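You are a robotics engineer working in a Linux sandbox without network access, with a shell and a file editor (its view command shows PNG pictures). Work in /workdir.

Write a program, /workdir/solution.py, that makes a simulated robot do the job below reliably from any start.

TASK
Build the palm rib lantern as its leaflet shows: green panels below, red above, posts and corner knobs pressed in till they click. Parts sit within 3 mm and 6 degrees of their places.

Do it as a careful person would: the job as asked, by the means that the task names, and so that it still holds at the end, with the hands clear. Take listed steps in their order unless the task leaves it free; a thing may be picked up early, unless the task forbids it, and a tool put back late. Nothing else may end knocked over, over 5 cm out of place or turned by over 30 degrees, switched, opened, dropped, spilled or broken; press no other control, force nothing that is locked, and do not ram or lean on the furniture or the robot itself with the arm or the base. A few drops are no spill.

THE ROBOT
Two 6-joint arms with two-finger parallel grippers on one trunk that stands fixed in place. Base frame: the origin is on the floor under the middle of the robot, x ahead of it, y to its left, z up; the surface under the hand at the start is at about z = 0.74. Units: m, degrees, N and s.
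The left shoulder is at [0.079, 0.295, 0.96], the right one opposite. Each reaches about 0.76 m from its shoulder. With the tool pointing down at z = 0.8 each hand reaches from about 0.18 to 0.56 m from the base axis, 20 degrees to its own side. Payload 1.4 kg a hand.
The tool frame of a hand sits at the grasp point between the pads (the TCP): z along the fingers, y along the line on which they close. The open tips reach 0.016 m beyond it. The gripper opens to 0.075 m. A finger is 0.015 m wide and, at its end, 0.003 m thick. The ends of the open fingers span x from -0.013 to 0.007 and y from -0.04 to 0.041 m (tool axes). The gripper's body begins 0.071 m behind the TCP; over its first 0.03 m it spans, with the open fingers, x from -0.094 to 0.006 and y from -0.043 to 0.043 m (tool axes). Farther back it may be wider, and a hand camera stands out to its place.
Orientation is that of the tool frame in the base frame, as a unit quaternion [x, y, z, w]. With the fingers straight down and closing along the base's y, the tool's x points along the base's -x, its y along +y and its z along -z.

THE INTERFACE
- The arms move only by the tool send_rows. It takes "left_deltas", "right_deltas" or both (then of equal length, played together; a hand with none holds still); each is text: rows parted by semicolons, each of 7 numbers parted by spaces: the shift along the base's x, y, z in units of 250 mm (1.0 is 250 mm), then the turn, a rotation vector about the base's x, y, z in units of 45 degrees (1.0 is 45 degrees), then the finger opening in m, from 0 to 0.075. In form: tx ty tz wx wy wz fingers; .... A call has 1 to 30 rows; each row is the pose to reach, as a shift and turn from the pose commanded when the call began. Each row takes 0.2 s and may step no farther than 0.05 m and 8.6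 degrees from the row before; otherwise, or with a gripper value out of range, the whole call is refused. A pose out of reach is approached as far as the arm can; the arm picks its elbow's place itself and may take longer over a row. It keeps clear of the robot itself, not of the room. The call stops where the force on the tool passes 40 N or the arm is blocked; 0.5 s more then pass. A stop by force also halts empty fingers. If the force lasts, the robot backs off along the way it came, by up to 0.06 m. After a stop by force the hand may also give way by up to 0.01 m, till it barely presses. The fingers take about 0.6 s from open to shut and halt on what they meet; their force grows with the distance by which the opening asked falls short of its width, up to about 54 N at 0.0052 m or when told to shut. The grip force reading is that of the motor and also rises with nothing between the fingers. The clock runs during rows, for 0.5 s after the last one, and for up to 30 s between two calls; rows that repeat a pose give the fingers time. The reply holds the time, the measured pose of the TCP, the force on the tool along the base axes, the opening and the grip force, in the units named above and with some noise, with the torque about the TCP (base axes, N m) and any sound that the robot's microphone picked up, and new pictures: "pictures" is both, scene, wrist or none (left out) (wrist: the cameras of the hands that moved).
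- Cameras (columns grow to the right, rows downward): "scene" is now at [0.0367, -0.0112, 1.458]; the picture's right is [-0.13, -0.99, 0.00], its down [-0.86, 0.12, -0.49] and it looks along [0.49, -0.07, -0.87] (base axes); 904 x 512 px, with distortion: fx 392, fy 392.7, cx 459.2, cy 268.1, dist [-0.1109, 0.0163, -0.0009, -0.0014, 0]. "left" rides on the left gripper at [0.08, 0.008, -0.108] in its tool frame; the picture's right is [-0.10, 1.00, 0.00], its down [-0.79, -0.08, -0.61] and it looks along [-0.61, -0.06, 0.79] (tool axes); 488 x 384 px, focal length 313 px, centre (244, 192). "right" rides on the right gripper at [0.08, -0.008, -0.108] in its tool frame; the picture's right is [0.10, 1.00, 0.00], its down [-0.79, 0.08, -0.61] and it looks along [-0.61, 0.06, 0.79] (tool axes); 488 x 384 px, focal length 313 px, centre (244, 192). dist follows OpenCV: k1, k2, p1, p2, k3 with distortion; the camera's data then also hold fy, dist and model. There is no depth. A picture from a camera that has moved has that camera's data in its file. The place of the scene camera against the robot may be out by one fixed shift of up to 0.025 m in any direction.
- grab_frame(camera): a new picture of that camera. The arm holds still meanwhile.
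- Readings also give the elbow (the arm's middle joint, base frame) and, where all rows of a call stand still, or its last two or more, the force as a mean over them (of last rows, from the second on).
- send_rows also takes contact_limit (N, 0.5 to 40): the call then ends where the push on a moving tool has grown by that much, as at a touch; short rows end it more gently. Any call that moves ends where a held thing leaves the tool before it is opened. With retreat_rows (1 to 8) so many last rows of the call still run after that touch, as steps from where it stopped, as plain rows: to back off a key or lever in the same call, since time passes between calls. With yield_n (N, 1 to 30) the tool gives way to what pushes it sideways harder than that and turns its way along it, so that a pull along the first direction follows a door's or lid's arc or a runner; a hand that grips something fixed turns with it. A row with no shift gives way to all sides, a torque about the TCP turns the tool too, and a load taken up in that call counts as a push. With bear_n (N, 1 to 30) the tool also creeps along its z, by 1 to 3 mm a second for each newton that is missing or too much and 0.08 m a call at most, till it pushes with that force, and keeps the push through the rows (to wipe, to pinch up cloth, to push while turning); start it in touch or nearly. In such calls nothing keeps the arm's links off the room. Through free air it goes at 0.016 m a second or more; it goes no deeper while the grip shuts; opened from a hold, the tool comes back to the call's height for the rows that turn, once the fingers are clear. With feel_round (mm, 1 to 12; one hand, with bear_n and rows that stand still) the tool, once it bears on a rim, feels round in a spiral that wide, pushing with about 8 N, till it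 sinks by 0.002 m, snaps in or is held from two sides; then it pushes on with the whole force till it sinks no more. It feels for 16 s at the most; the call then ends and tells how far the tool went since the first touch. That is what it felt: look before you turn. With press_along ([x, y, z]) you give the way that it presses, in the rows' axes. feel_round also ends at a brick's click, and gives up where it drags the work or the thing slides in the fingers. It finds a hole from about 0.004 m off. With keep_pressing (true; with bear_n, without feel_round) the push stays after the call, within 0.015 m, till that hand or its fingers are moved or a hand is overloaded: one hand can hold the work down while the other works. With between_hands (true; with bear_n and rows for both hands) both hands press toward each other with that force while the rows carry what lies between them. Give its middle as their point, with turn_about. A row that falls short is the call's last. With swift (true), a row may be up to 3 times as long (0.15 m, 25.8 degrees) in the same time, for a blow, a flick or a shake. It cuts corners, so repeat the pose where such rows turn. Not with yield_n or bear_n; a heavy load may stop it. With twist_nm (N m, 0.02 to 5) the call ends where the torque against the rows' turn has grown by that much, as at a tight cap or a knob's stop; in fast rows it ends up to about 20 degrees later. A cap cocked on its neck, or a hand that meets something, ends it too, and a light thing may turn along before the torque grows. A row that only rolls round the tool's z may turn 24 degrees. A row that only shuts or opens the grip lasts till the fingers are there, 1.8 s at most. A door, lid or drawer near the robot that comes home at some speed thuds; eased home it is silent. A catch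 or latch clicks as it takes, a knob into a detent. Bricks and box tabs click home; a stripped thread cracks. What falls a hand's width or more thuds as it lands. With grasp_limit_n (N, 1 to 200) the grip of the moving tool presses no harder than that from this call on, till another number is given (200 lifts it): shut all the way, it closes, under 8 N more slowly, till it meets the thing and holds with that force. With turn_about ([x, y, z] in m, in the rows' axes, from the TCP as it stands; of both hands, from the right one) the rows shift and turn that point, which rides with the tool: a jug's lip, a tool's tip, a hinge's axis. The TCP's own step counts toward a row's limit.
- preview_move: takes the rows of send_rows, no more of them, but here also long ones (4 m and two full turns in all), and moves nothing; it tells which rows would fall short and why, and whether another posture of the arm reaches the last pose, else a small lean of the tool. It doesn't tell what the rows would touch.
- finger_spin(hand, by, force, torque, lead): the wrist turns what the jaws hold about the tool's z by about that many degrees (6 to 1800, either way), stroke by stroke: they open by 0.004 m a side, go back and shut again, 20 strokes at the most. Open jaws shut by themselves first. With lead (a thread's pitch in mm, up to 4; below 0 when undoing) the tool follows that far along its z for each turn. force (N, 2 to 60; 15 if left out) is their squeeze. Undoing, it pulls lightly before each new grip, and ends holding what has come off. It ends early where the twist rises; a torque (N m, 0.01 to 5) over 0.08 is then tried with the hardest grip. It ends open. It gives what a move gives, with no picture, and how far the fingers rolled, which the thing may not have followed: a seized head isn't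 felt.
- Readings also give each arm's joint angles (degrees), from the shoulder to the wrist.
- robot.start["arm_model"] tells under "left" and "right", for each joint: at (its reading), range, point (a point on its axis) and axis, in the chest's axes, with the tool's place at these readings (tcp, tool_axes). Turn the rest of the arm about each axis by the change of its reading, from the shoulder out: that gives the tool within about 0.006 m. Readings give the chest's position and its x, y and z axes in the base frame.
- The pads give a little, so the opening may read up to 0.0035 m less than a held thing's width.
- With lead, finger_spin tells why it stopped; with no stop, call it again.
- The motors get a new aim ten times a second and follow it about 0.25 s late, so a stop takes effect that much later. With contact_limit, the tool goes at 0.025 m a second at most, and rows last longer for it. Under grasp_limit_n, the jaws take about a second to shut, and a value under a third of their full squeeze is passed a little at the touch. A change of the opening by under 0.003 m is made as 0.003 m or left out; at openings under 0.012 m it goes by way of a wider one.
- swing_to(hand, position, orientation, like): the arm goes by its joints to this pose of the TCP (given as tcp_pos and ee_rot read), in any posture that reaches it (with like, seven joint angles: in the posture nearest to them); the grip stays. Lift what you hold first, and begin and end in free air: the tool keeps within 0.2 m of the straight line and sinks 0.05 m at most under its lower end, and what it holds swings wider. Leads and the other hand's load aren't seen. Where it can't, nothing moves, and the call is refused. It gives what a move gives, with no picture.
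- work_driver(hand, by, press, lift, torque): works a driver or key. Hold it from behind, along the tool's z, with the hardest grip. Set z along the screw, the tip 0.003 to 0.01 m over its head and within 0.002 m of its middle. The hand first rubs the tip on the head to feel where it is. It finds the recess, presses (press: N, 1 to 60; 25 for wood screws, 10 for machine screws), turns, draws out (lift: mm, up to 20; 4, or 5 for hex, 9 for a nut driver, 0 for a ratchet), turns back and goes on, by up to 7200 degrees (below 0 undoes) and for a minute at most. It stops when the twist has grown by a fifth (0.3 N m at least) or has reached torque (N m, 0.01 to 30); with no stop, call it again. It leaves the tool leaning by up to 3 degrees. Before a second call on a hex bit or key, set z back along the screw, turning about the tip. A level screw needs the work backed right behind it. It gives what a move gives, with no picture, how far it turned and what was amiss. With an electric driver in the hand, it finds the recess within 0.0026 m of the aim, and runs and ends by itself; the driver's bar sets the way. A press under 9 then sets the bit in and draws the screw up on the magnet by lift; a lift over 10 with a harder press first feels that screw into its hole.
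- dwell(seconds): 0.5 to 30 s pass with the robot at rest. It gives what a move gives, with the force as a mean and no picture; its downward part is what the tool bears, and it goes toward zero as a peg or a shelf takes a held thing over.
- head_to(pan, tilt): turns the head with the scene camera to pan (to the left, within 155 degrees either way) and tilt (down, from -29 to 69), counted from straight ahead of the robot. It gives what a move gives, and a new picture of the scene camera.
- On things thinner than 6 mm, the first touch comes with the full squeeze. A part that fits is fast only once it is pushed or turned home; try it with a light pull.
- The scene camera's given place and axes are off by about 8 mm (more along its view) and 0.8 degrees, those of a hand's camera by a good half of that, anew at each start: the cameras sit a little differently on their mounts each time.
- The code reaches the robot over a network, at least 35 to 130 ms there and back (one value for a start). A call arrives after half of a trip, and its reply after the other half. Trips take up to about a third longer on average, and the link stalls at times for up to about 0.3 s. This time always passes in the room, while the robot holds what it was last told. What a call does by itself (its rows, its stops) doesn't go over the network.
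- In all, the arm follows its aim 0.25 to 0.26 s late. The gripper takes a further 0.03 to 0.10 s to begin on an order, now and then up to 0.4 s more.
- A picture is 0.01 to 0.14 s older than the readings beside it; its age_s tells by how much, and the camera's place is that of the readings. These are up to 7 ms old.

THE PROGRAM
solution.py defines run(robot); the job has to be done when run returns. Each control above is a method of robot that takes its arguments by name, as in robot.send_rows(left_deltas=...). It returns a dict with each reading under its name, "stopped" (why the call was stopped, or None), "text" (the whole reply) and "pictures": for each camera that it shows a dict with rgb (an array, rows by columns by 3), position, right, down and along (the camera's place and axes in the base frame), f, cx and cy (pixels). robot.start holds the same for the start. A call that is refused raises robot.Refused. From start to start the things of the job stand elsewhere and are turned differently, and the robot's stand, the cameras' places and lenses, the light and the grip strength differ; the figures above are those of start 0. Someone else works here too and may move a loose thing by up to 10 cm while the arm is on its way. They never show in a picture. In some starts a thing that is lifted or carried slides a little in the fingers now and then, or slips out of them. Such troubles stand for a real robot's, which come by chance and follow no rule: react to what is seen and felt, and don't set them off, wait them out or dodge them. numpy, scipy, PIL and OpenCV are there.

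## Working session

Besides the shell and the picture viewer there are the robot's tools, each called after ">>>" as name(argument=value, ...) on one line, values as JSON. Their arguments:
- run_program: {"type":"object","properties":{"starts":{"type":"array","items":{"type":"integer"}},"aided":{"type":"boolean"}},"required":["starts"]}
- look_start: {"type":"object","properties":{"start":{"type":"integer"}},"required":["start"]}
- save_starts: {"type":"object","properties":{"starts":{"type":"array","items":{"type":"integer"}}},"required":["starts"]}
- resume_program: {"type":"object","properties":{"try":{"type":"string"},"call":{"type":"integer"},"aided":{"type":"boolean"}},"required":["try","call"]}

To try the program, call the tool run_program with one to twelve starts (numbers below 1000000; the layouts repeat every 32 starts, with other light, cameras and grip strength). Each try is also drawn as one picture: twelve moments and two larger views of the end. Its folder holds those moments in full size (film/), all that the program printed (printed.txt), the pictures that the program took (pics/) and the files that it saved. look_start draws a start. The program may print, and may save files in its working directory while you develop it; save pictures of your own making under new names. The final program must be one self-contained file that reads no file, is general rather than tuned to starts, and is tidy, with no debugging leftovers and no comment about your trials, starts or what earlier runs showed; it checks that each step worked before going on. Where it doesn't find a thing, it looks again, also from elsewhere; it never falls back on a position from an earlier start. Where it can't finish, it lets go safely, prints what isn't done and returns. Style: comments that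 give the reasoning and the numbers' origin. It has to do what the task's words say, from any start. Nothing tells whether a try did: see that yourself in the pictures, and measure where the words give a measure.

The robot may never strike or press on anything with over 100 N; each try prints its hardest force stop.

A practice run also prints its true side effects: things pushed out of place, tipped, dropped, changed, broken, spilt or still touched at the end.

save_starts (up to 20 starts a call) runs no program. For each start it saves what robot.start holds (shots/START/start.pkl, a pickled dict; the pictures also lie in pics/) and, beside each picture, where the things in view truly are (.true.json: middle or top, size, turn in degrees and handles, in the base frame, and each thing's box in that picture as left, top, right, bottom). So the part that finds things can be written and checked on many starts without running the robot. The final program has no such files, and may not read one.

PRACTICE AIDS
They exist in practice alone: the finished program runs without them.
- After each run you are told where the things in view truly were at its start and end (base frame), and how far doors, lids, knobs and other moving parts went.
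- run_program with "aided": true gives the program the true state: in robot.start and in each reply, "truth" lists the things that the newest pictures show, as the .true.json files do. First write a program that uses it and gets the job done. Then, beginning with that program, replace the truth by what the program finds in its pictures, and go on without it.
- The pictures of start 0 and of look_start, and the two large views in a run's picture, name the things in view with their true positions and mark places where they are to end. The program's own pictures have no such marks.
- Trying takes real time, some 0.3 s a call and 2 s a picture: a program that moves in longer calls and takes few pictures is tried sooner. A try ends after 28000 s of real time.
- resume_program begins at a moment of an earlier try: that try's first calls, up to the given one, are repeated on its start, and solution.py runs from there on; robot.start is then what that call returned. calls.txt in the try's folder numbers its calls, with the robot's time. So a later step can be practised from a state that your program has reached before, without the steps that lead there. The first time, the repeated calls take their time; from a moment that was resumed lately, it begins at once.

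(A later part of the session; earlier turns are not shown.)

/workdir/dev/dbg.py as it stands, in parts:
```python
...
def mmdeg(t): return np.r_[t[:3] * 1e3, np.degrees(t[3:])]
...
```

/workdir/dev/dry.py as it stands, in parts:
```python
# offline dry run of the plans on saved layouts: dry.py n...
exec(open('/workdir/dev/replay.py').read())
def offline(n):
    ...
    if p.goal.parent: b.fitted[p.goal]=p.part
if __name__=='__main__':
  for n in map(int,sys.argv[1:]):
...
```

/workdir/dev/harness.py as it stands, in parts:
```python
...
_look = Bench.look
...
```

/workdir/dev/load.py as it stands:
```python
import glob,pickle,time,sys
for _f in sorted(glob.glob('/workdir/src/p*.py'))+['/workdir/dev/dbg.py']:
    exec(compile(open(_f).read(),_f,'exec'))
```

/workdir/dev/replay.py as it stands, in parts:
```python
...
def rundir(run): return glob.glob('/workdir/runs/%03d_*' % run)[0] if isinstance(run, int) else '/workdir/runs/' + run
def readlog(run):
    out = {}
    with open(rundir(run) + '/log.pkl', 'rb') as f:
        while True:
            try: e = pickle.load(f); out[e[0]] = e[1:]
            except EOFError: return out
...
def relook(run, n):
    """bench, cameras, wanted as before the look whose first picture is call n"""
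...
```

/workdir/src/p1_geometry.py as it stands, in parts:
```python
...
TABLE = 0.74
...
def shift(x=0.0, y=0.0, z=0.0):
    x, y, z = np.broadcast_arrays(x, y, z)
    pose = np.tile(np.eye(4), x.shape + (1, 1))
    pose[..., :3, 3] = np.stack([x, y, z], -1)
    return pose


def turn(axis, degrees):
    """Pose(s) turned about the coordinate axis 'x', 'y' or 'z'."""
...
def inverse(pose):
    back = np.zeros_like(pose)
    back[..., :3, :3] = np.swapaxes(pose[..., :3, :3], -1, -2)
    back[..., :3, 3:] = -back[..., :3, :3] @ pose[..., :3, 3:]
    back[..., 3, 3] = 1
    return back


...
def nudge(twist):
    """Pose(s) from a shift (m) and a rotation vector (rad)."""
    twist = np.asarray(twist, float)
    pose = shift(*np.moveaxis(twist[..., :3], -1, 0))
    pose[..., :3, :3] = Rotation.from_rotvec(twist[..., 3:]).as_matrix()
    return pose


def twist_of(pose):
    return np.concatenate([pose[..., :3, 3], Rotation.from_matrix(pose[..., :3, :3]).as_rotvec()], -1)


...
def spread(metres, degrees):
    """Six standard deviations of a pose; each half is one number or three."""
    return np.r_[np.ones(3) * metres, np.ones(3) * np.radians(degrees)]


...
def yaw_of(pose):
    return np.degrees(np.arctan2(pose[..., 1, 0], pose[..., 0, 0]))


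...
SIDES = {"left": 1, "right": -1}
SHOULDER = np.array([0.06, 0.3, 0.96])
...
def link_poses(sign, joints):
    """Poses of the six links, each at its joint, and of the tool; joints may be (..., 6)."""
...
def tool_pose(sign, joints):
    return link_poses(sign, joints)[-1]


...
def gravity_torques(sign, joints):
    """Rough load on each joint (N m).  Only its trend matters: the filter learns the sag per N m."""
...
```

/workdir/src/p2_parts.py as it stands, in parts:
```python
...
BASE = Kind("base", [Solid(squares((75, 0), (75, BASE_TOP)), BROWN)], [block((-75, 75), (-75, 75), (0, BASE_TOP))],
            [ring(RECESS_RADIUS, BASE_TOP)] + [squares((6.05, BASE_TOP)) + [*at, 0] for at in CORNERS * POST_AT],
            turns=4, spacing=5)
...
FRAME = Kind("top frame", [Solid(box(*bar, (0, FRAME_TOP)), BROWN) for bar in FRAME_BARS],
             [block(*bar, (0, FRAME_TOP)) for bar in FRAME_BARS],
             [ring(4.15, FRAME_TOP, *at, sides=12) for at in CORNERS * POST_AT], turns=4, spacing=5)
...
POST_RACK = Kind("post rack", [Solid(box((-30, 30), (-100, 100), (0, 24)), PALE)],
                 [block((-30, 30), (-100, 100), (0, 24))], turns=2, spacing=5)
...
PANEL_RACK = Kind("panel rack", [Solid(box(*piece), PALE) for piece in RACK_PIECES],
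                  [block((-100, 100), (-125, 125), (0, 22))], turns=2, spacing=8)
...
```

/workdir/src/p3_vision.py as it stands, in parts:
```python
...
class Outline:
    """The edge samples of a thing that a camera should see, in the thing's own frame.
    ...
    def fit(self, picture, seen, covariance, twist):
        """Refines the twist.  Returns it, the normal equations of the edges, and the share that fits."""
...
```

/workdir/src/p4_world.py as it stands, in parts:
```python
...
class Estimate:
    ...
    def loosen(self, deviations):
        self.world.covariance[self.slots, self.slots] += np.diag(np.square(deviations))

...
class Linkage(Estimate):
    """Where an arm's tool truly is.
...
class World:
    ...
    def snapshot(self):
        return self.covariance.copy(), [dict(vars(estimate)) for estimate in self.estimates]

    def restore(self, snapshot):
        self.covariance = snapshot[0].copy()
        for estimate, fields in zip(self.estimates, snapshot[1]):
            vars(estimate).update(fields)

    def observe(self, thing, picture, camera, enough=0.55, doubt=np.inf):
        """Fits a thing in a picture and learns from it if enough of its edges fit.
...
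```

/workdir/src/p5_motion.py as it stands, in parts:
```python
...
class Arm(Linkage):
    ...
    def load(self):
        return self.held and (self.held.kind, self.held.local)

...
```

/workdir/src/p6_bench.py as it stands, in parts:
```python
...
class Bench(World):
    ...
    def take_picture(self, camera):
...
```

View /tmp/m.jpg

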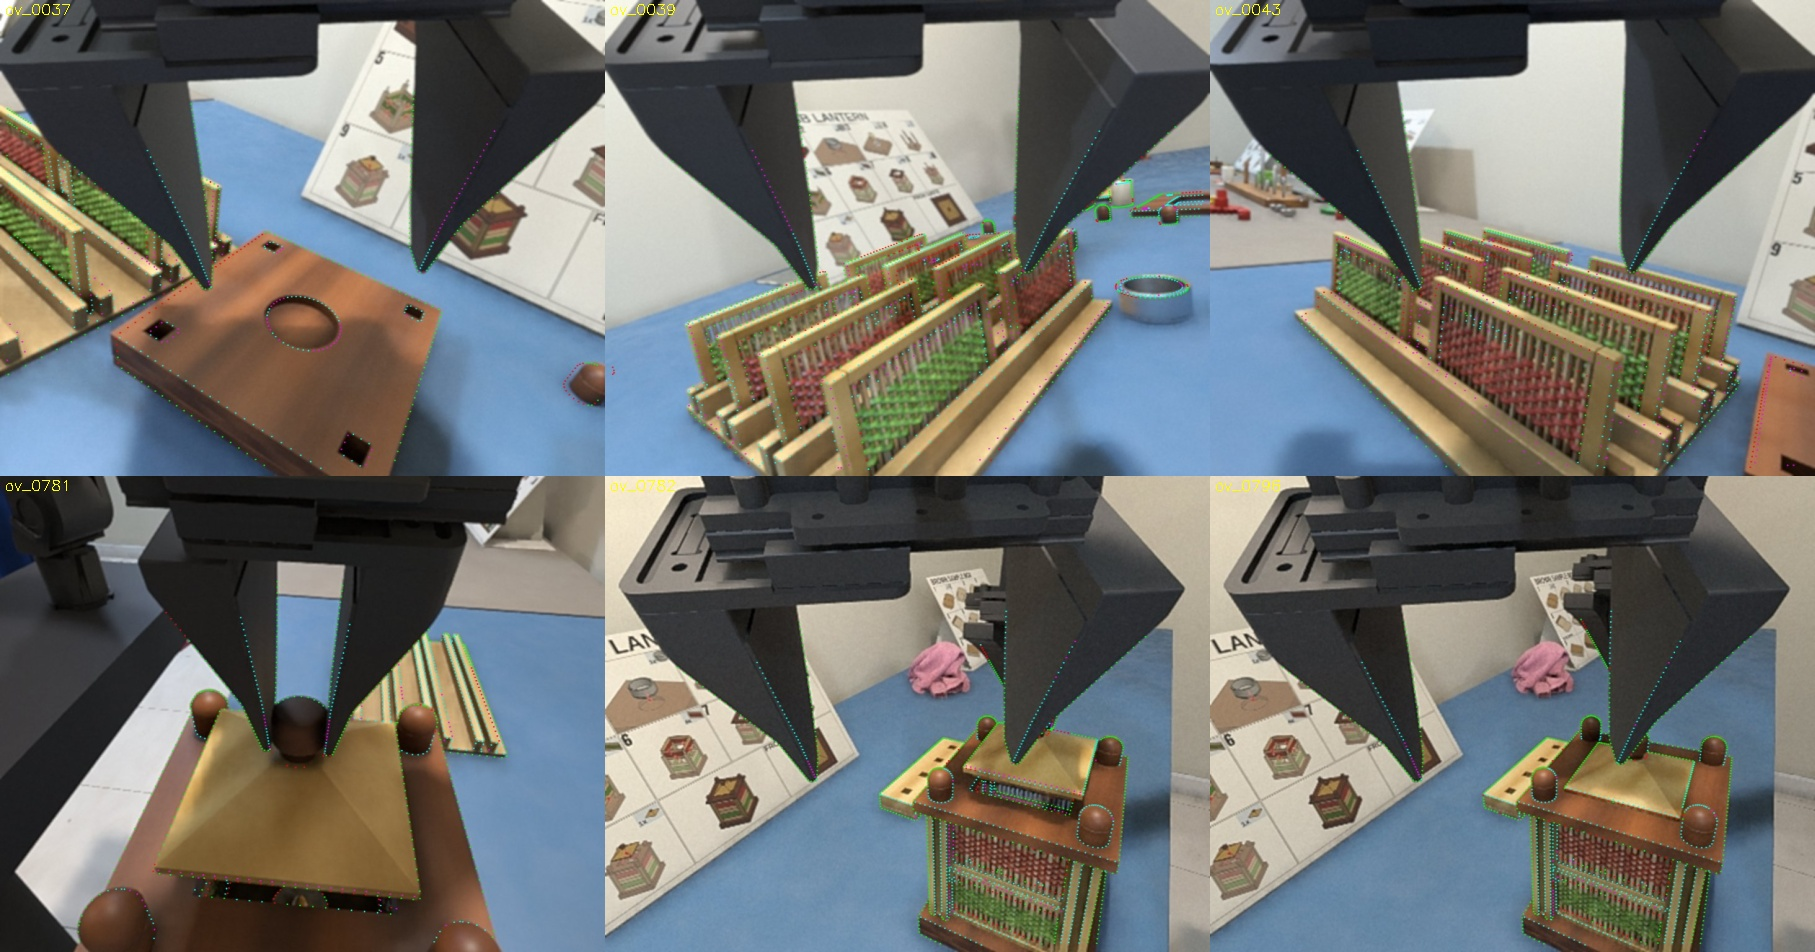

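```bash
cd /workdir; export OMP_NUM_THREADS=1 OPENBLAS_NUM_THREADS=1; cat > dev/cal.py <<'E'
# cal.py run [upto]: free camera fits of the calibration pictures against true poses; then the arm model in batch
exec(open('/workdir/dev/replay.py').read())
from scipy.optimize import least_squares
def measure(run, upto):
    log=readlog(run); out=[]
    for f in sorted(glob.glob(rundir(run)+'/ck_*_look.pkl')):
        n=int(os.path.basename(f).split('_')[1])+1
        if n>upto: break
        b,cams,w=relook(run,n); c=cams[0]; pic=b.take_picture(c); t=w[0]
        if t.kind not in (BASE,FRAME,POST_RACK,PANEL_RACK): continue
        P0=c.pose; S0=inverse(P0)@t.pose; best=None
        for k in range(3):
            s=b.snapshot(); t.loosen(spread(.008,2)); b.observe(t,pic,c,enough=0); t.loosen(spread(.002,.5)); sh=b.observe(t,pic,c,enough=0)
            S=inverse(c.pose)@t.pose; o=Outline(t,b.things,pic,c.pose); tw,info,pull,_=o.fit(pic,S,np.diag(spread(.002,.5)**2),np.zeros(6))
            if best is None or sh>best[0]: best=(sh,S@nudge(tw),info)
            b.restore(s)
        print(n,c.arm.side,t.kind.name,round(best[0],2),mmdeg(twist_of(inverse(S0)@best[1])),c.arm.read)
        out.append(dict(n=n,side=c.arm.side,name=t.kind.name,S=best[1],info=best[2],read=c.arm.read,slack=c.arm.slack,given=c.given,pose=t.pose,share=best[0]))
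    return out
if __name__=='__main__':
    run=sys.argv[1]; M=measure(run,int(sys.argv[2])); pickle.dump(M,open('/tmp/cal_%s.pkl'%run,'wb'))
E
python3 dev/cal.py 028_start2 44; python3 dev/cal.py 028_start0 40
cat > dev/cal2.py <<'E'
exec(open('/workdir/dev/replay.py').read())
from scipy.optimize import least_squares
def batch(M,side,extra=(),show=True):
    M=[m for m in M if m['side']==side and m['share']>.8]; sg=SIDES[side]; names=sorted({m['name'] for m in M}); P0={m['name']:m['pose'] for m in M}
    prior=np.r_[np.full(6,2.5),[.01,.08,.08,.3,.5,.01],[.05]+[.03]*5,spread(.004,[.7,.7,.001]),spread([.0032,.0032,.0065],.27),np.tile(spread([.02,.02,.0001],[.05,.05,3]),len(names))]
    mean=np.zeros(len(prior)); mean[6:12]=Linkage.SAG; mean[12:18]=Linkage.BACKLASH
    k0=len(prior)
    if 'wide' in extra: prior[6:18]=[.01,.3,.3,2,2,2]+[.3]*6
    if 'gain' in extra: prior=np.r_[prior,np.full(6,.02)]; mean=np.r_[mean,np.zeros(6)]
    if 'geo' in extra: prior=np.r_[prior,np.tile(spread(.002,.5),3)]; mean=np.r_[mean,np.zeros(18)]
    sh=shift(*SHOULDER*[1,sg,1])
    def tws(x):
        x=mean+x*prior; out=[]
        for m in M:
            q=m['read']+x[:6]+x[6:12]*gravity_torques(sg,m['read'])+x[12:18]*m['slack']
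            if 'gain' in extra: q=q+x[k0:k0+6]*(m['read']-[0,30,80,60,90,0])
            T=tool_pose(sg,q)
            if 'geo' in extra:
                L=link_poses(sg,q)
                for j,i in ((2,4),(1,3),(0,2)): T=L[i]@nudge(x[-18:].reshape(3,6)[j])@inverse(L[i])@T
            C=sh@nudge(x[18:24])@inverse(sh)@T@m['given']@nudge(x[24:30]); i=names.index(m['name'])
            P=P0[m['name']].copy(); P=shift(P[0,3],P[1,3],TABLE)@turn('z',yaw_of(P))@nudge(x[30+6*i:36+6*i])
            out.append(twist_of(inverse(m['S'])@inverse(C)@P))
        return out
    W=[np.linalg.cholesky(np.linalg.inv(np.linalg.inv(m['info']+np.eye(6))+np.diag(spread(.0004,.1)**2))).T for m in M]
    r=least_squares(lambda x:np.r_[np.concatenate([w@t for w,t in zip(W,tws(x))]),x],np.zeros(len(prior)))
    x=mean+r.x*prior; print(side,extra,'chi2 %.0f prior %.0f n %d'%((r.fun**2).sum(),(r.x**2).sum(),6*len(M)))
    if show:
        print(' off',x[:6],'sag',x[6:12],'bl',x[12:18],'\n stand',mmdeg(x[18:24]),'cam',mmdeg(x[24:30]),x[k0:])
        for m,t in zip(M,tws(r.x)): print('  ',m['n'],m['name'][:6],mmdeg(t))
if __name__=='__main__':
  for run in sys.argv[1:]:
    M=pickle.load(open('/tmp/cal_%s.pkl'%run,'rb'))
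    for side in SIDES:
        batch(M,side)
        for e in (['wide'],['gain'],['geo']): batch(M,side,e,False)
E
python3 dev/cal2.py 028_start2 028_start0
```

```text
7 right base 0.91 [ -2.26 -13.1  -11.94  -2.44   1.56  -0.28] [40.31 48.78 69.23 23.55 88.05  2.24]
9 right post rack 1.0 [-3.89 -6.12 -4.43  0.67  1.45  0.14] [ 32.35  33.22 102.39  16.17 126.06  56.84]
11 right top frame 1.0 [ 2.45 -4.57  4.64  0.47 -0.33  0.15] [-11.87   7.22 134.38  27.14  49.34 -85.9 ]
13 right base 1.0 [-2.25 -5.87  3.52  0.69  1.09  0.15] [ 57.05  64.43  36.4   59.04 124.79  54.91]
18 right post rack 0.92 [ 8.55  2.74 12.27 -0.14 -0.52  0.24] [ -9.1   59.86  48.57  69.27  46.28 -83.93]
22 right top frame 0.96 [-2.19 -1.86 -1.12  0.59  0.27  0.07] [ 21.8   -2.62 153.15  -9.18  94.54  -8.83]
24 right base 0.99 [-5.37 -1.24  2.23  0.34  0.74  0.68] [ 32.26  64.43  41.57  43.24  67.22 -41.3 ]
26 right post rack 1.0 [-2.67  1.45 -1.3   0.38  0.    0.29] [ -2.18  34.81  90.72  29.67  59.19 -33.59]
29 left base 0.93 [ -2.92 -17.66  -2.09   0.15  -1.47   0.04] [ 19.58  17.31 114.58  12.98  94.02   0.13]
31 left panel rack 0.97 [-1.3  -3.8  13.12 -1.19 -0.54  0.05] [-22.35  37.78  72.54  67.56  69.5  -68.79]
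33 left base 0.95 [-1.84  4.16 -4.18 -0.39  2.34  0.31] [ 45.67  59.03  50.05  75.51 135.29  88.48]
35 left panel rack 0.91 [-0.14 -1.66 -1.54 -0.63  0.3  -0.42] [-12.44  55.83  49.49  76.44  84.13  29.7 ]
37 left base 1.0 [-3.47  3.92  3.49  0.18  0.65 -0.04] [ 23.69  34.13  88.22  35.74 102.26  64.37]
39 left panel rack 0.76 [ 6.6  -2.46 -1.47  0.25 -2.58  0.32] [-35.29  16.2  121.86  22.81  49.08 -75.2 ]
41 left base 0.99 [-0.48  1.83  0.7  -0.51  0.41 -0.32] [ 29.89  65.    33.79  76.33 106.2  -54.46]
43 left panel rack 0.77 [ 8.5   2.25 -1.14 -1.05 -1.43 -0.41] [ 14.73   8.14 136.48   3.84 122.18  57.8 ]
7 right base 0.99 [ 3.04  1.27 15.49 -0.36 -4.53 -0.07] [ 38.24  25.26 111.38  -1.35  90.39  -0.13]
10 right top frame 0.95 [-4.08  1.6  -8.05  0.63  1.42  1.14] [ -45.18   27.91  103.44   59.31   51.12 -105.48]
13 right base 0.99 [ 0.96 -1.14 -0.22 -0.23 -0.22 -0.27] [ 57.85  58.88  48.03  55.71 133.78  71.58]
15 right post rack 1.0 [ 2.07  0.37  0.45  0.61 -0.89  0.4 ] [12.45 35.96 72.12 57.12 86.19 23.27]
17 right top frame 1.0 [ 0.5   1.36  2.44 -0.03  0.   -0.16] [ 22.01   6.53 135.87  26.51 137.08  87.73]
20 right base 1.0 [ 0.28  0.09  0.88 -0.03 -0.1   0.04] [ 38.02  55.36  37.1   67.22  88.49 -57.  ]
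22 right post rack 0.99 [ 0.74  0.74 -0.88  0.39 -0.76  0.41] [ -0.53  18.94 118.38   9.88  60.99 -45.71]
25 left base 1.0 [  7.3   -4.69 -17.17   1.37   1.31   1.38] [ 23.97  21.07 107.52  20.91  87.63   1.46]
27 left panel rack 0.96 [-3.75 -2.71  2.66 -0.39  0.57 -0.23] [  3.93  42.92  65.41  80.22 107.47  65.5 ]
29 left base 1.0 [ 2.08 -0.83 -1.28 -0.01 -0.18  0.01] [ 27.3   63.22  29.91  82.06  89.98 -60.45]
31 left panel rack 0.99 [ 0.56  1.62 -0.19  0.14 -0.7   0.09] [-28.38  18.16 108.21  47.01  63.32 -77.33]
33 left base 1.0 [ 0.52  0.44  0.36  0.14 -0.08  0.14] [ 45.18  36.71  94.22  29.25 130.07  62.34]
35 left panel rack 0.95 [-2.9   1.67  1.62 -0.04  0.36  0.2 ] [-20.9   -3.12 142.8    8.55  72.74 -26.1 ]
37 left base 1.0 [-0.41  0.1  -0.39 -0.12  0.03  0.05] [18.6  59.47 39.22 74.84 77.72 15.52]
39 left panel rack 0.96 [-0.48 -1.08  0.92 -0.08  0.17 -0.08] [ 16.19   1.92 142.88   7.79 124.46  62.38]
left () chi2 187 prior 18 n 36
 off [-0.22  1.04  1.26 -0.7   0.94  0.96] sag [ 0.    0.02  0.02  0.51 -0.3  -0.  ] bl [ 0.15  0.03 -0.    0.   -0.01  0.01] 
 stand [ 0.06  0.23  8.45 -0.05 -0.38 -0.  ] cam [ 5.96  1.06  0.57  0.03 -0.28 -0.35] []
   29 base [-1.35  2.82  1.54 -0.53  0.52 -0.6 ]
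   31 panel  [ 0.66 -0.73 -0.52  0.07 -0.2   0.02]
   33 base [0.41 0.45 0.32 0.27 0.13 0.28]
   35 panel  [-0.53  0.74  0.14  0.08 -0.11 -0.01]
   37 base [ 1.49 -2.01 -1.63  0.09 -0.28  0.07]
   41 base [-0.75 -0.44  0.11  0.29 -0.2   0.11]
left ['wide'] chi2 162 prior 28 n 36
left ['gain'] chi2 154 prior 25 n 36
left ['geo'] chi2 155 prior 27 n 36
right () chi2 294 prior 23 n 48
 off [ 0.2  -1.    2.74 -3.42  1.08  1.42] sag [-0.    0.07  0.01  0.16  1.24 -0.  ] bl [0.12 0.03 0.05 0.01 0.02 0.02] 
 stand [ 0.12  0.17 -2.7   0.17 -0.81  0.  ] cam [ 4.4   2.33  3.24 -0.15  0.55  0.36] []
   7 base [-2.22 -3.57  2.23  0.79  0.71  0.61]
   9 post r [ 1.43  0.18 -0.39 -0.1   0.04  0.21]
   11 top fr [ 0.01 -0.08  0.24  0.12 -0.08  0.03]
   13 base [ 0.62  0.56 -1.1  -0.25 -0.42 -0.14]
   18 post r [-1.32 -0.09  0.09  0.09 -0.1  -0.06]
   22 top fr [-0.07  0.11 -0.43 -0.26  0.02 -0.13]
   24 base [ 1.65  2.61 -1.07 -0.13 -0.3  -0.25]
   26 post r [ 0.05 -0.73  0.7  -0.25  0.21 -0.27]
right ['wide'] chi2 237 prior 36 n 48
right ['gain'] chi2 265 prior 31 n 48
right ['geo'] chi2 241 prior 28 n 48
left () chi2 37 prior 11 n 48
 off [ 0.3   0.13  0.85 -1.28 -1.58 -0.65] sag [ 0.    0.04 -0.06  0.34  0.9   0.  ] bl [0.14 0.03 0.01 0.01 0.03 0.02] 
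 stand [-0.12  0.15  1.18  0.11 -0.66 -0.  ] cam [ 3.18  5.08 -5.88 -0.17 -0.11 -0.14] []
   25 base [0.05 0.34 0.45 0.18 0.01 0.02]
   27 panel  [ 0.08 -0.32 -0.71  0.15 -0.18  0.12]
   29 base [ 0.07 -0.   -0.25 -0.08  0.06  0.05]
   31 panel  [-0.58  0.1   0.81  0.1   0.47 -0.04]
   33 base [-0.4  -0.3   0.21  0.05  0.02  0.02]
   35 panel  [ 1.73 -1.78 -0.83 -0.12 -0.29 -0.24]
   37 base [ 0.02  0.04  0.22  0.11 -0.03 -0.04]
   39 panel  [ 0.2   0.52 -0.6   0.02 -0.14  0.05]
left ['wide'] chi2 31 prior 9 n 48
left ['gain'] chi2 34 prior 10 n 48
left ['geo'] chi2 28 prior 11 n 48
right () chi2 44 prior 15 n 42
 off [-0.96 -0.01 -0.05  3.13 -3.82  1.57] sag [0.   0.05 0.06 0.35 0.88 0.  ] bl [ 0.1   0.04 -0.   -0.03 -0.01  0.02] 
 stand [ 0.26 -0.11 -2.4  -0.56 -0.47 -0.  ] cam [-2.01  0.4  -3.96  0.49 -0.17 -0.07] []
   7 base [-0.   -0.58  0.39 -0.07  0.01 -0.1 ]
   10 top fr [-0.15 -0.04  0.35 -0.1  -0.09 -0.13]
   13 base [-0.15  0.48  0.34  0.07 -0.09  0.16]
   15 post r [-0.42  0.05 -0.18 -0.54  0.67 -0.23]
   17 top fr [ 0.05 -0.16 -0.58 -0.03 -0.03  0.1 ]
   20 base [-0.06  0.08 -0.56  0.06  0.02 -0.05]
   22 post r [-0.59 -0.68  0.78 -0.34  0.75 -0.25]
right ['wide'] chi2 34 prior 12 n 42
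right ['gain'] chi2 31 prior 11 n 42
right ['geo'] chi2 28 prior 14 n 42
```

```bash
cd /workdir; ls; wc -l src/*.py dev/*.py; cat dev/mk.sh; ls runs | tail -20
```

```text
__pycache__
dev
pics
runs
shots
solution.py
src
start0
   180 src/p1_geometry.py
   217 src/p2_parts.py
   266 src/p3_vision.py
   261 src/p4_world.py
   253 src/p5_motion.py
   206 src/p6_bench.py
   160 src/p7_plans.py
   228 src/p8_skills.py
   214 src/p9_job.py
    21 dev/cal.py
    36 dev/cal2.py
    40 dev/dbg.py
    35 dev/dry.py
    32 dev/e2.py
    42 dev/e3.py
    29 dev/e4.py
     8 dev/e5.py
    26 dev/e6.py
    52 dev/harness.py
    46 dev/kin.py
    33 dev/lib0.py
    50 dev/lib1.py
     3 dev/load.py
    13 dev/mont.py
    12 dev/plot.py
    30 dev/replay.py
    86 dev/vis0.py
     2 dev/x0.py
    10 dev/x1.py
    15 dev/x2.py
    13 dev/x3.py
    34 dev/x4.py
    21 dev/x5.py
  2674 total
#!/bin/bash
# mk.sh [dev tail files]: without arguments builds the final program
cd /workdir; cat src/p*.py > solution.py
if [ $# -gt 0 ]; then cat dev/dbg.py dev/harness.py "$@" >> solution.py; fi
python3 -m py_compile solution.py
010_start18
011_start0
012_start0
013_start0
014_start0
015_start0
016_start0
017_start0
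018_start0
019_start0
020_start0
021_start0
022_start0
023_start0
024_start0
025_start0
026_start0
027_start0
028_start0
028_start2
```

```bash
cd /workdir; cat src/p1_geometry.py src/p2_parts.py
```

```text
"""Builds the palm rib lantern with two arms.

The arms' readings are off by degrees, while the parts fit to about a millimetre.  So the program
keeps a model of the kit and of the robot's own errors in one Kalman filter, and corrects both by
fitting the model's edges to every picture.  Grips and paths are searched against that model.
Each part is looked at before it is taken, in the hand, over its seat and after it is let go.

Poses are 4x4 matrices in the base frame; lengths are in metres and angles in degrees.
"""
import itertools
from types import SimpleNamespace

import cv2
import numpy as np
from scipy.spatial import ConvexHull
from scipy.spatial.transform import Rotation

MM = 0.001
X, Y, Z = np.eye(3)
TABLE = 0.74


class Trouble(Exception):
    """A step did not work; the message says what was seen or felt."""


# ------------------------------------------------------------------------------------ geometry

def shift(x=0.0, y=0.0, z=0.0):
    x, y, z = np.broadcast_arrays(x, y, z)
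    pose = np.tile(np.eye(4), x.shape + (1, 1))
    pose[..., :3, 3] = np.stack([x, y, z], -1)
    return pose


def turn(axis, degrees):
    """Pose(s) turned about the coordinate axis 'x', 'y' or 'z'."""
    k = "xyz".index(axis)
    i, j = (k + 1) % 3, (k + 2) % 3
    angle = np.radians(degrees)
    pose = np.zeros(np.shape(angle) + (4, 4))
    pose[..., k, k] = pose[..., 3, 3] = 1
    pose[..., i, i] = pose[..., j, j] = np.cos(angle)
    pose[..., j, i] = np.sin(angle)
    pose[..., i, j] = -np.sin(angle)
    return pose


def inverse(pose):
    back = np.zeros_like(pose)
    back[..., :3, :3] = np.swapaxes(pose[..., :3, :3], -1, -2)
    back[..., :3, 3:] = -back[..., :3, :3] @ pose[..., :3, 3:]
    back[..., 3, 3] = 1
    return back


def carry(pose, points):
    """Points (n, 3) taken into the frame in which the pose(s) are given."""
    return points @ np.swapaxes(pose[..., :3, :3], -1, -2) + pose[..., None, :3, 3]


def nudge(twist):
    """Pose(s) from a shift (m) and a rotation vector (rad)."""
    twist = np.asarray(twist, float)
    pose = shift(*np.moveaxis(twist[..., :3], -1, 0))
    pose[..., :3, :3] = Rotation.from_rotvec(twist[..., 3:]).as_matrix()
    return pose


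def twist_of(pose):
    return np.concatenate([pose[..., :3, 3], Rotation.from_matrix(pose[..., :3, :3]).as_rotvec()], -1)


def adjoint(pose):
    """Takes a small twist from a pose's own axes into the axes in which the pose is given."""
    out = np.zeros((6, 6))
    out[:3, :3] = out[3:, 3:] = pose[:3, :3]
    out[:3, 3:] = np.cross(pose[:3, 3], pose[:3, :3].T).T
    return out


def spread(metres, degrees):
    """Six standard deviations of a pose; each half is one number or three."""
    return np.r_[np.ones(3) * metres, np.ones(3) * np.radians(degrees)]


def length(vectors):
    return np.linalg.norm(vectors, axis=-1)


def unit(vectors):
    return vectors / np.maximum(length(vectors), 1e-12)[..., None]


def yaw_of(pose):
    return np.degrees(np.arctan2(pose[..., 1, 0], pose[..., 0, 0]))


def tilt_of(pose):
    return np.degrees(np.arccos(np.clip(pose[..., 2, 2], -1, 1)))


def pointing(yaw, pitch):
    """The tool's axes with the fingers down, then swung forward by pitch towards the heading yaw.

    The camera trails behind the fingers, and a larger pitch both lowers it and adds reach.
    """
    return turn("z", yaw) @ turn("y", 180 - np.asarray(pitch, float))


# ---------------------------------------------------------------------------------- kinematics
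# Link lengths and joint ranges are those of robot.start["arm_model"]; the arms mirror each other.

SIDES = {"left": 1, "right": -1}
SHOULDER = np.array([0.06, 0.3, 0.96])
SHOULDER_OFFSET, UPPER_ARM, FOREARM, WRIST_LINK = 0.02, 0.264, np.array([-0.06, 0, 0.245]), 0.074
WRIST_TO_TCP = np.array([0.044, 0, 0.1662])
STRAIGHT_ELBOW = np.degrees(np.arctan2(-FOREARM[0], FOREARM[2]))
# The elbow's range is cut 10 degrees short of straight, where the arm loses control of its reach.
JOINT_RANGE = np.array([[-148, 173], [-88, 118], [STRAIGHT_ELBOW + 10, 175], [-88, 88], [2, 178], [-118, 118]])


def link_poses(sign, joints):
    """Poses of the six links, each at its joint, and of the tool; joints may be (..., 6)."""
    q = np.moveaxis(np.asarray(joints, float), -1, 0)
    steps = [shift(*SHOULDER * [1, sign, 1]) @ turn("z", -sign * q[0]),
             shift(x=SHOULDER_OFFSET) @ turn("y", q[1]),
             shift(z=UPPER_ARM) @ turn("y", q[2]),
             shift(*FOREARM) @ turn("y", q[3]),
             shift(z=WRIST_LINK) @ turn("x", -sign * (q[4] - 90)),
             turn("z", -sign * q[5]),
             shift(*WRIST_TO_TCP)]
    return list(itertools.accumulate(steps, np.matmul))


def tool_pose(sign, joints):
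    return link_poses(sign, joints)[-1]


def joint_twists(sign, joints):
    """(6, 6): column i is the tool's twist about the base origin for one radian of joint i."""
    links = link_poses(sign, joints)[:6]
    own_axes = [-sign * Z, Y, Y, Y, -sign * X, -sign * Z]
    axes = np.array([link[:3, :3] @ axis for link, axis in zip(links, own_axes)])
    return np.c_[np.cross([link[:3, 3] for link in links], axes), axes].T


def joints_for(sign, pose):
    """Elbow-up joint angles for the tool pose(s); NaN where the arm is too short."""
    wrist = pose[..., :3, 3] - pose[..., :3, :3] @ WRIST_TO_TCP - SHOULDER * [1, sign, 1]
    heading = np.degrees(np.arctan2(wrist[..., 1], wrist[..., 0]))
    in_plane = turn("z", -heading) @ pose
    pitch = np.degrees(np.arctan2(in_plane[..., 0, 2], in_plane[..., 2, 2])) % 360
    lean = np.degrees(np.arcsin(np.clip(in_plane[..., 1, 2], -1, 1)))
    roll = yaw_of(turn("x", lean) @ turn("y", -pitch) @ in_plane)
    out = length(wrist[..., :2]) - SHOULDER_OFFSET - WRIST_LINK * np.sin(np.radians(pitch))
    up = wrist[..., 2] - WRIST_LINK * np.cos(np.radians(pitch))
    fore = length(FOREARM)
    cosine = (out ** 2 + up ** 2 - UPPER_ARM ** 2 - fore ** 2) / (2 * UPPER_ARM * fore)
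    bend = np.arccos(np.where(np.abs(cosine) <= 1, cosine, np.nan))
    shoulder = np.degrees(np.arctan2(out, up) - np.arctan2(fore * np.sin(bend), UPPER_ARM + fore * np.cos(bend)))
    elbow = np.degrees(bend) + STRAIGHT_ELBOW
    return np.stack([-sign * heading, shoulder, elbow, pitch - shoulder - elbow, 90 + sign * lean, -sign * roll], -1)


def joint_room(joints):
    """Degrees left to the nearest end of a joint's range."""
    room = np.minimum(joints - JOINT_RANGE[:, 0], JOINT_RANGE[:, 1] - joints).min(-1)
    return np.nan_to_num(room, nan=-90.0)


def gravity_torques(sign, joints):
    """Rough load on each joint (N m).  Only its trend matters: the filter learns the sag per N m."""
    links = link_poses(sign, joints)
    at = [link[:3, 3] for link in links]
    centres = [at[0], (at[1] + at[2]) / 2, (at[2] + at[3]) / 2, (at[3] + at[4]) / 2, at[4],
               carry(links[6], np.array([[-0.04, 0, -0.09]]))[0]]
    weights = np.outer([0, 12, 10, 4.5, 4, 7], -Z)
    beyond = np.cumsum(np.c_[weights, np.cross(centres, weights)][::-1], 0)[::-1]
    return (beyond * joint_twists(sign, joints).T).sum(1)


# -------------------------------------------------------------------------------------- shapes
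# Sizes in this section are in millimetres, measured in close pictures of the kit and the hands.
# A part's origin is the middle of its underside, with z up.

BLUE, BROWN, PALE, GREEN, RED, LIGHT, DARK = range(7)
CORNERS = np.array([[1, 1], [-1, 1], [-1, -1], [1, -1]])


class Solid:
    """A convex piece of a thing.  Untraced pieces hide others but give no edges to fit."""

    def __init__(self, corners, colour, traced=True):
        corners = np.asarray(corners, float) * MM
        hull = ConvexHull(corners)
        self.planes, face = np.unique(hull.equations.round(7) + 0.0, axis=0, return_inverse=True)
        self.corners, self.colour, self.traced = corners, colour, traced
        self.centre = (corners.min(0) + corners.max(0)) / 2
        self.radius = length(corners - self.centre).max()
        normals = self.planes[face.ravel(), :3]
        self.edges = [(*corners[np.delete(hull.simplices[i], k)], normals[i], normals[j])
                      for i, around in enumerate(hull.neighbors) for k, j in enumerate(around)
                      if traced and i < j and normals[i] @ normals[j] < 0.9999]

    def contains(self, points):
        return (points @ self.planes[:, :3].T + self.planes[:, 3]).max(1) < 0


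def box(*ranges):
    return list(itertools.product(*ranges))


def ring(radius, z, x=0.0, y=0.0, sides=24):
    """A polygon with the area of the circle."""
    angle = (np.arange(sides) + 0.5) * 2 * np.pi / sides
    radius = radius * np.sqrt(2 * np.pi / sides / np.sin(2 * np.pi / sides))
    return np.c_[x + radius * np.cos(angle), y + radius * np.sin(angle), np.full(sides, z)]


def lathe(*profile, sides=24):
    return np.vstack([ring(radius, z, sides=sides) for radius, z in profile])


def squares(*profile):
    return np.vstack([ring(1, z, sides=4) * [0, 0, 1] + np.c_[CORNERS * half, np.zeros(4)] for half, z in profile])


def block(xs, ys, zs, rounding=0.0):
    """A box to keep clear of, with its upright edges rounded: centre, half sizes and radius."""
    ends = np.array([xs, ys, zs], float)
    return np.r_[ends.mean(1), np.ptp(ends, axis=1) / 2, rounding] * MM


def pillar(radius, zs):
    return block((-radius, radius), (-radius, radius), zs, radius)


def skin(blocks, spacing):
    """Points spread over the surfaces of the blocks."""
    points = []
    for row in blocks:
        centre, half, rounding = row[:3], row[3:6], row[6]
        grid = np.array(box(*[np.linspace(-h, h, 2 + int(2 * h / spacing)) for h in half]))
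        grid = grid[np.isclose(np.abs(grid), half).any(1)]
        core = np.clip(grid[:, :2], rounding - half[:2], half[:2] - rounding)
        rim = grid[:, :2] - core
        grid[:, :2] = core + unit(rim) * np.minimum(length(rim), rounding)[:, None]
        points.append(grid + centre)
    return np.vstack(points)


class Kind:
    """What a sort of thing looks like (solids, and rims of holes) and what room it takes (blocks).

    turns is the number of turns about z that leave it looking the same; 0 for a round thing.
    """

    def __init__(self, name, solids, blocks=(), rims=(), turns=1, spacing=4.0):
        self.name, self.solids, self.turns, self.colour = name, solids, turns, solids[0].colour
        self.blocks = np.array(blocks).reshape(-1, 7)
        self.cloud = skin(self.blocks, 9 * MM) if len(blocks) else np.zeros((0, 3))
        self.radius = max(length(solid.centre) + solid.radius for solid in solids)
        edges = [(*edge, solid) for solid in solids for edge in solid.edges]
        edges += [(a * MM, b * MM, Z, Z, None) for rim in rims for a, b in zip(rim, np.roll(rim, 1, 0))]
        rows = [np.zeros((0, 14))]
        for a, b, one, other, solid in edges:
            count = int(np.ceil(length(b - a) / (spacing * MM)))
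            points = a + np.outer((np.arange(count) + 0.5) / count, b - a)
            # Where another piece carries one of the two faces on, the edge is only a seam.
            for piece in solids:
                for beside in (one - 0.2 * other, other - 0.2 * one):
                    if solid and piece is not solid:
                        points = points[~piece.contains(points + 0.3 * MM * (beside - 0.8 * (one + other) * (one @ other)))]
            crease = solid is None or one @ other < 0.6
            fields = np.r_[(b - a) / count, one, other, (solid or self).colour, crease]
            rows.append(np.c_[points, np.tile(fields, (len(points), 1))])
        rows = np.vstack(rows)
        self.points, self.steps, self.one_face, self.other_face = np.split(rows[:, :12], 4, 1)
        self.colours, self.creases = rows[:, 12].astype(int), rows[:, 13] > 0


POST_AT, BASE_TOP, RECESS_FLOOR, RECESS_RADIUS = 58, 24, 16, 23.4
TENON, POST_SHOULDER, POST_LENGTH = 15, 137, 160
PANEL_HALF, PANEL_HEIGHT = 53, 60
FRAME_TOP, FRAME_OPENING = 10, 39.7

BASE = Kind("base", [Solid(squares((75, 0), (75, BASE_TOP)), BROWN)], [block((-75, 75), (-75, 75), (0, BASE_TOP))],
            [ring(RECESS_RADIUS, BASE_TOP)] + [squares((6.05, BASE_TOP)) + [*at, 0] for at in CORNERS * POST_AT],
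            turns=4, spacing=5)

FRAME_BARS = [((-75, 75), (FRAME_OPENING, 75)), ((-75, 75), (-75, -FRAME_OPENING)),
              ((FRAME_OPENING, 75), (-FRAME_OPENING, FRAME_OPENING)),
              ((-75, -FRAME_OPENING), (-FRAME_OPENING, FRAME_OPENING))]
FRAME = Kind("top frame", [Solid(box(*bar, (0, FRAME_TOP)), BROWN) for bar in FRAME_BARS],
             [block(*bar, (0, FRAME_TOP)) for bar in FRAME_BARS],
             [ring(4.15, FRAME_TOP, *at, sides=12) for at in CORNERS * POST_AT], turns=4, spacing=5)

# A post is a core with a rib on each corner.  The grooves between the ribs flare at the top.
RIB = np.array(box((3.5, 9), (3.5, 9), (TENON, POST_SHOULDER - 5)) + box((5.7, 9), (5.7, 9), (POST_SHOULDER,)))
POST = Kind("post", [Solid(RIB * [*signs, 1], PALE) for signs in CORNERS]
            + [Solid(squares((4, TENON), (4, POST_SHOULDER)), PALE, traced=False),
               Solid(squares((4.5, 0), (5.8, 2), (5.8, TENON)), PALE),
               Solid(lathe((3.8, POST_SHOULDER), (3.8, POST_LENGTH - 2.5), (1.8, POST_LENGTH), sides=12), PALE)],
            [block((-9, 9), (-9, 9), (TENON, POST_SHOULDER)), block((-6, 6), (-6, 6), (0, TENON)),
             pillar(3.8, (POST_SHOULDER, POST_LENGTH))], turns=4)


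def panel_kind(name, colour):
    """Two stiles and two rails round a band of coloured weave; the length is along x."""
    bars = [((45, PANEL_HALF), (0, PANEL_HEIGHT)), ((-PANEL_HALF, -45), (0, PANEL_HEIGHT)),
            ((-45, 45), (0, 7)), ((-45, 45), (PANEL_HEIGHT - 7, PANEL_HEIGHT))]
    solids = [Solid(box(xs, (-3, 3), zs), PALE) for xs, zs in bars]
    solids.append(Solid(box((-45, 45), (-1.5, 1.5), (17, 43)), colour, traced=False))
    return Kind(name, solids, [block((-PANEL_HALF, PANEL_HALF), (-3, 3), (0, PANEL_HEIGHT))], turns=2)


PANELS = {GREEN: panel_kind("green panel", GREEN), RED: panel_kind("red panel", RED)}

CUP_FLOOR = 4
CUP = Kind("cup", [Solid(lathe((22.3, 20.6), (22.3, 21.6)), LIGHT), Solid(lathe((22, 0), (22, 20.6)), BLUE, traced=False)],
           [pillar(22.5, (0, 22))], [ring(19.3, 21.6)], turns=0)
CANDLE = Kind("candle", [Solid(lathe((18, 0), (18, 42.2)), LIGHT),
                         Solid(lathe((2, 42.2), (3.5, 52), (0.5, 62), sides=6), PALE, traced=False)],
              [pillar(18, (0, 43)), pillar(4, (43, 62))], turns=0)
KNOB = Kind("knob", [Solid(lathe((10, 0), (10.3, 16.8), (8.4, 21), (4.4, 24), (1, 25), sides=20), BROWN)],
            [pillar(10.5, (0, 25))], turns=0)
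ROOF_PLUG = 9.5
ROOF = Kind("roof", [Solid(squares((45, ROOF_PLUG), (45, 11.6), (6, 32.6)), PALE),
                     Solid(lathe((10.5, 31), (10.5, 48), (8.5, 50), sides=20), BROWN),
                     Solid(squares((38, 0), (38, ROOF_PLUG)), PALE, traced=False)],
            [block((-45, 45), (-45, 45), (0, 14)), block((-32, 32), (-32, 32), (14, 22)),
             block((-18, 18), (-18, 18), (22, 30)), pillar(10.5, (30, 50))], turns=4)

# The racks, and where the posts and the panels stand in them.
POST_RACK = Kind("post rack", [Solid(box((-30, 30), (-100, 100), (0, 24)), PALE)],
                 [block((-30, 30), (-100, 100), (0, 24))], turns=2, spacing=5)
POST_SLOTS = [shift(0, y * MM, 9 * MM) for y in (75, 25, -25, -75)]
PANEL_ROWS = (-75, -25, 25, 75)
RACK_PIECES = [((-100, 100), (-125, 125), (0, 6))] + [((x + a, x + b), (-125, 125), (6, 21))
                                                      for x in PANEL_ROWS for a, b in ((-12.2, -4.2), (4.2, 12.2))]
PANEL_RACK = Kind("panel rack", [Solid(box(*piece), PALE) for piece in RACK_PIECES],
                  [block((-100, 100), (-125, 125), (0, 22))], turns=2, spacing=8)
PANEL_SLOTS = [shift(x * MM, y * MM, 6 * MM) @ turn("z", 90) for x in PANEL_ROWS for y in (-64, 64)]


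def filled(holder, contents):
    """A rack or the base with its contents (kinds and poses) as one thing, to be found by that outline."""
    pieces = [Solid(carry(pose, solid.corners) / MM, solid.colour, solid.traced)
              for kind, pose in contents for solid in kind.solids]
    return Kind(holder.name, holder.solids + pieces, holder.blocks, turns=holder.turns, spacing=8) if pieces else holder


# A finger is a blade, here the one on the +y side with the hand shut.  Each section gives z, the x
# of the far edge, and the y of the inner and the outer face; the edge next to the camera is straight.
FINGER_EDGE = 6.0
FINGER_SECTIONS = [(13.8, -6.3, 0, 2.8), (-12.8, -29.2, 0.75, 7.5), (-49.4, -62.4, 3.4, 22.8), (-61, -75, 4, 23.5)]
# Only the fingers' last 16 mm close flat on a thing; this is the middle of that patch.
GRIP_POINT = np.array([-1, 0, 8]) * MM


def finger_kind(side):
    cuts = [np.array(box((far, FINGER_EDGE), (inner, outer), (z,))) * [1, side, 1]
            for z, far, inner, outer in FINGER_SECTIONS]
    carriage = np.array(box((-94, 6), (-38, 24), (-70, -60))) * [1, side, 1]
    return Kind("finger", [Solid(np.vstack(cuts[:2]), DARK), Solid(np.vstack(cuts[1:3]), DARK),
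                           Solid(np.vstack(cuts[2:]), DARK, traced=False), Solid(carriage, DARK, traced=False)],
                spacing=2)


FINGERS = {side: finger_kind(side) for side in (1, -1)}


def hand_balls(sign, opening):
    """Balls (x, y, z, radius) in the tool frame that fill out the hand with its camera."""
    depths, far, inner, outer = np.array(FINGER_SECTIONS)[::-1].T
    finger = [(x, np.interp(z, depths, face), z)
              for z in np.r_[16, 12:-61:-6] for face in (inner, outer)  # the tips touch 16 mm out, as is stated
              for x in np.linspace(np.interp(z, depths, far) - 1, 7, 3 + int(-np.interp(z, depths, far) / 9))]
    finger += box(np.linspace(-94, 6, 11), np.linspace(-38, 24, 7), [-60]) + box([-94, -85, -75], [4, 14, 24], [-52])
    finger = np.array(finger) * MM + Y * opening / 2
    points = np.vstack([finger, finger * [1, -1, 1], skin([block((-94, 6), (-52, 52), (-100, -70))], 0.02)])
    stalk = [(x, 8 * sign * (x + 20) / 100, -125 + 0.17 * (x + 20), 7) for x in range(-20, 70, 10)]
    balls = [(80, 8 * sign, -108, 21), (-44, 0, -115, 33), (-44, 0, -145, 33), (-85, 0, -105, 20)] + stalk
    return np.vstack([np.c_[points, np.zeros(len(points))], np.array(balls) * MM])


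def link_balls(sign, joints):
    """Balls (..., n, 4) along the forearm, round the wrist and its motor, and roughly over the hand."""
    links = link_poses(sign, joints)
    local = [(2, np.outer(np.linspace(0, 1, 7), FOREARM), 0.048),
             (3, np.array([[0, 0, 0.04], [0, 0, WRIST_LINK], [-0.055, 0, WRIST_LINK]]), 0.042),
             (6, np.array([[-0.044, 0, -0.13], [-0.044, 0.03, -0.07], [-0.044, -0.03, -0.07], [-0.01, 0, -0.02],
                           [0.06, 0, -0.11]]), 0.05)]
    centres = np.concatenate([carry(links[index], points) for index, points, _ in local], -2)
    radii = np.concatenate([np.full(len(points), radius) for _, points, radius in local])
    return np.concatenate([centres, np.broadcast_to(radii[:, None], centres.shape[:-1] + (1,))], -1)
```

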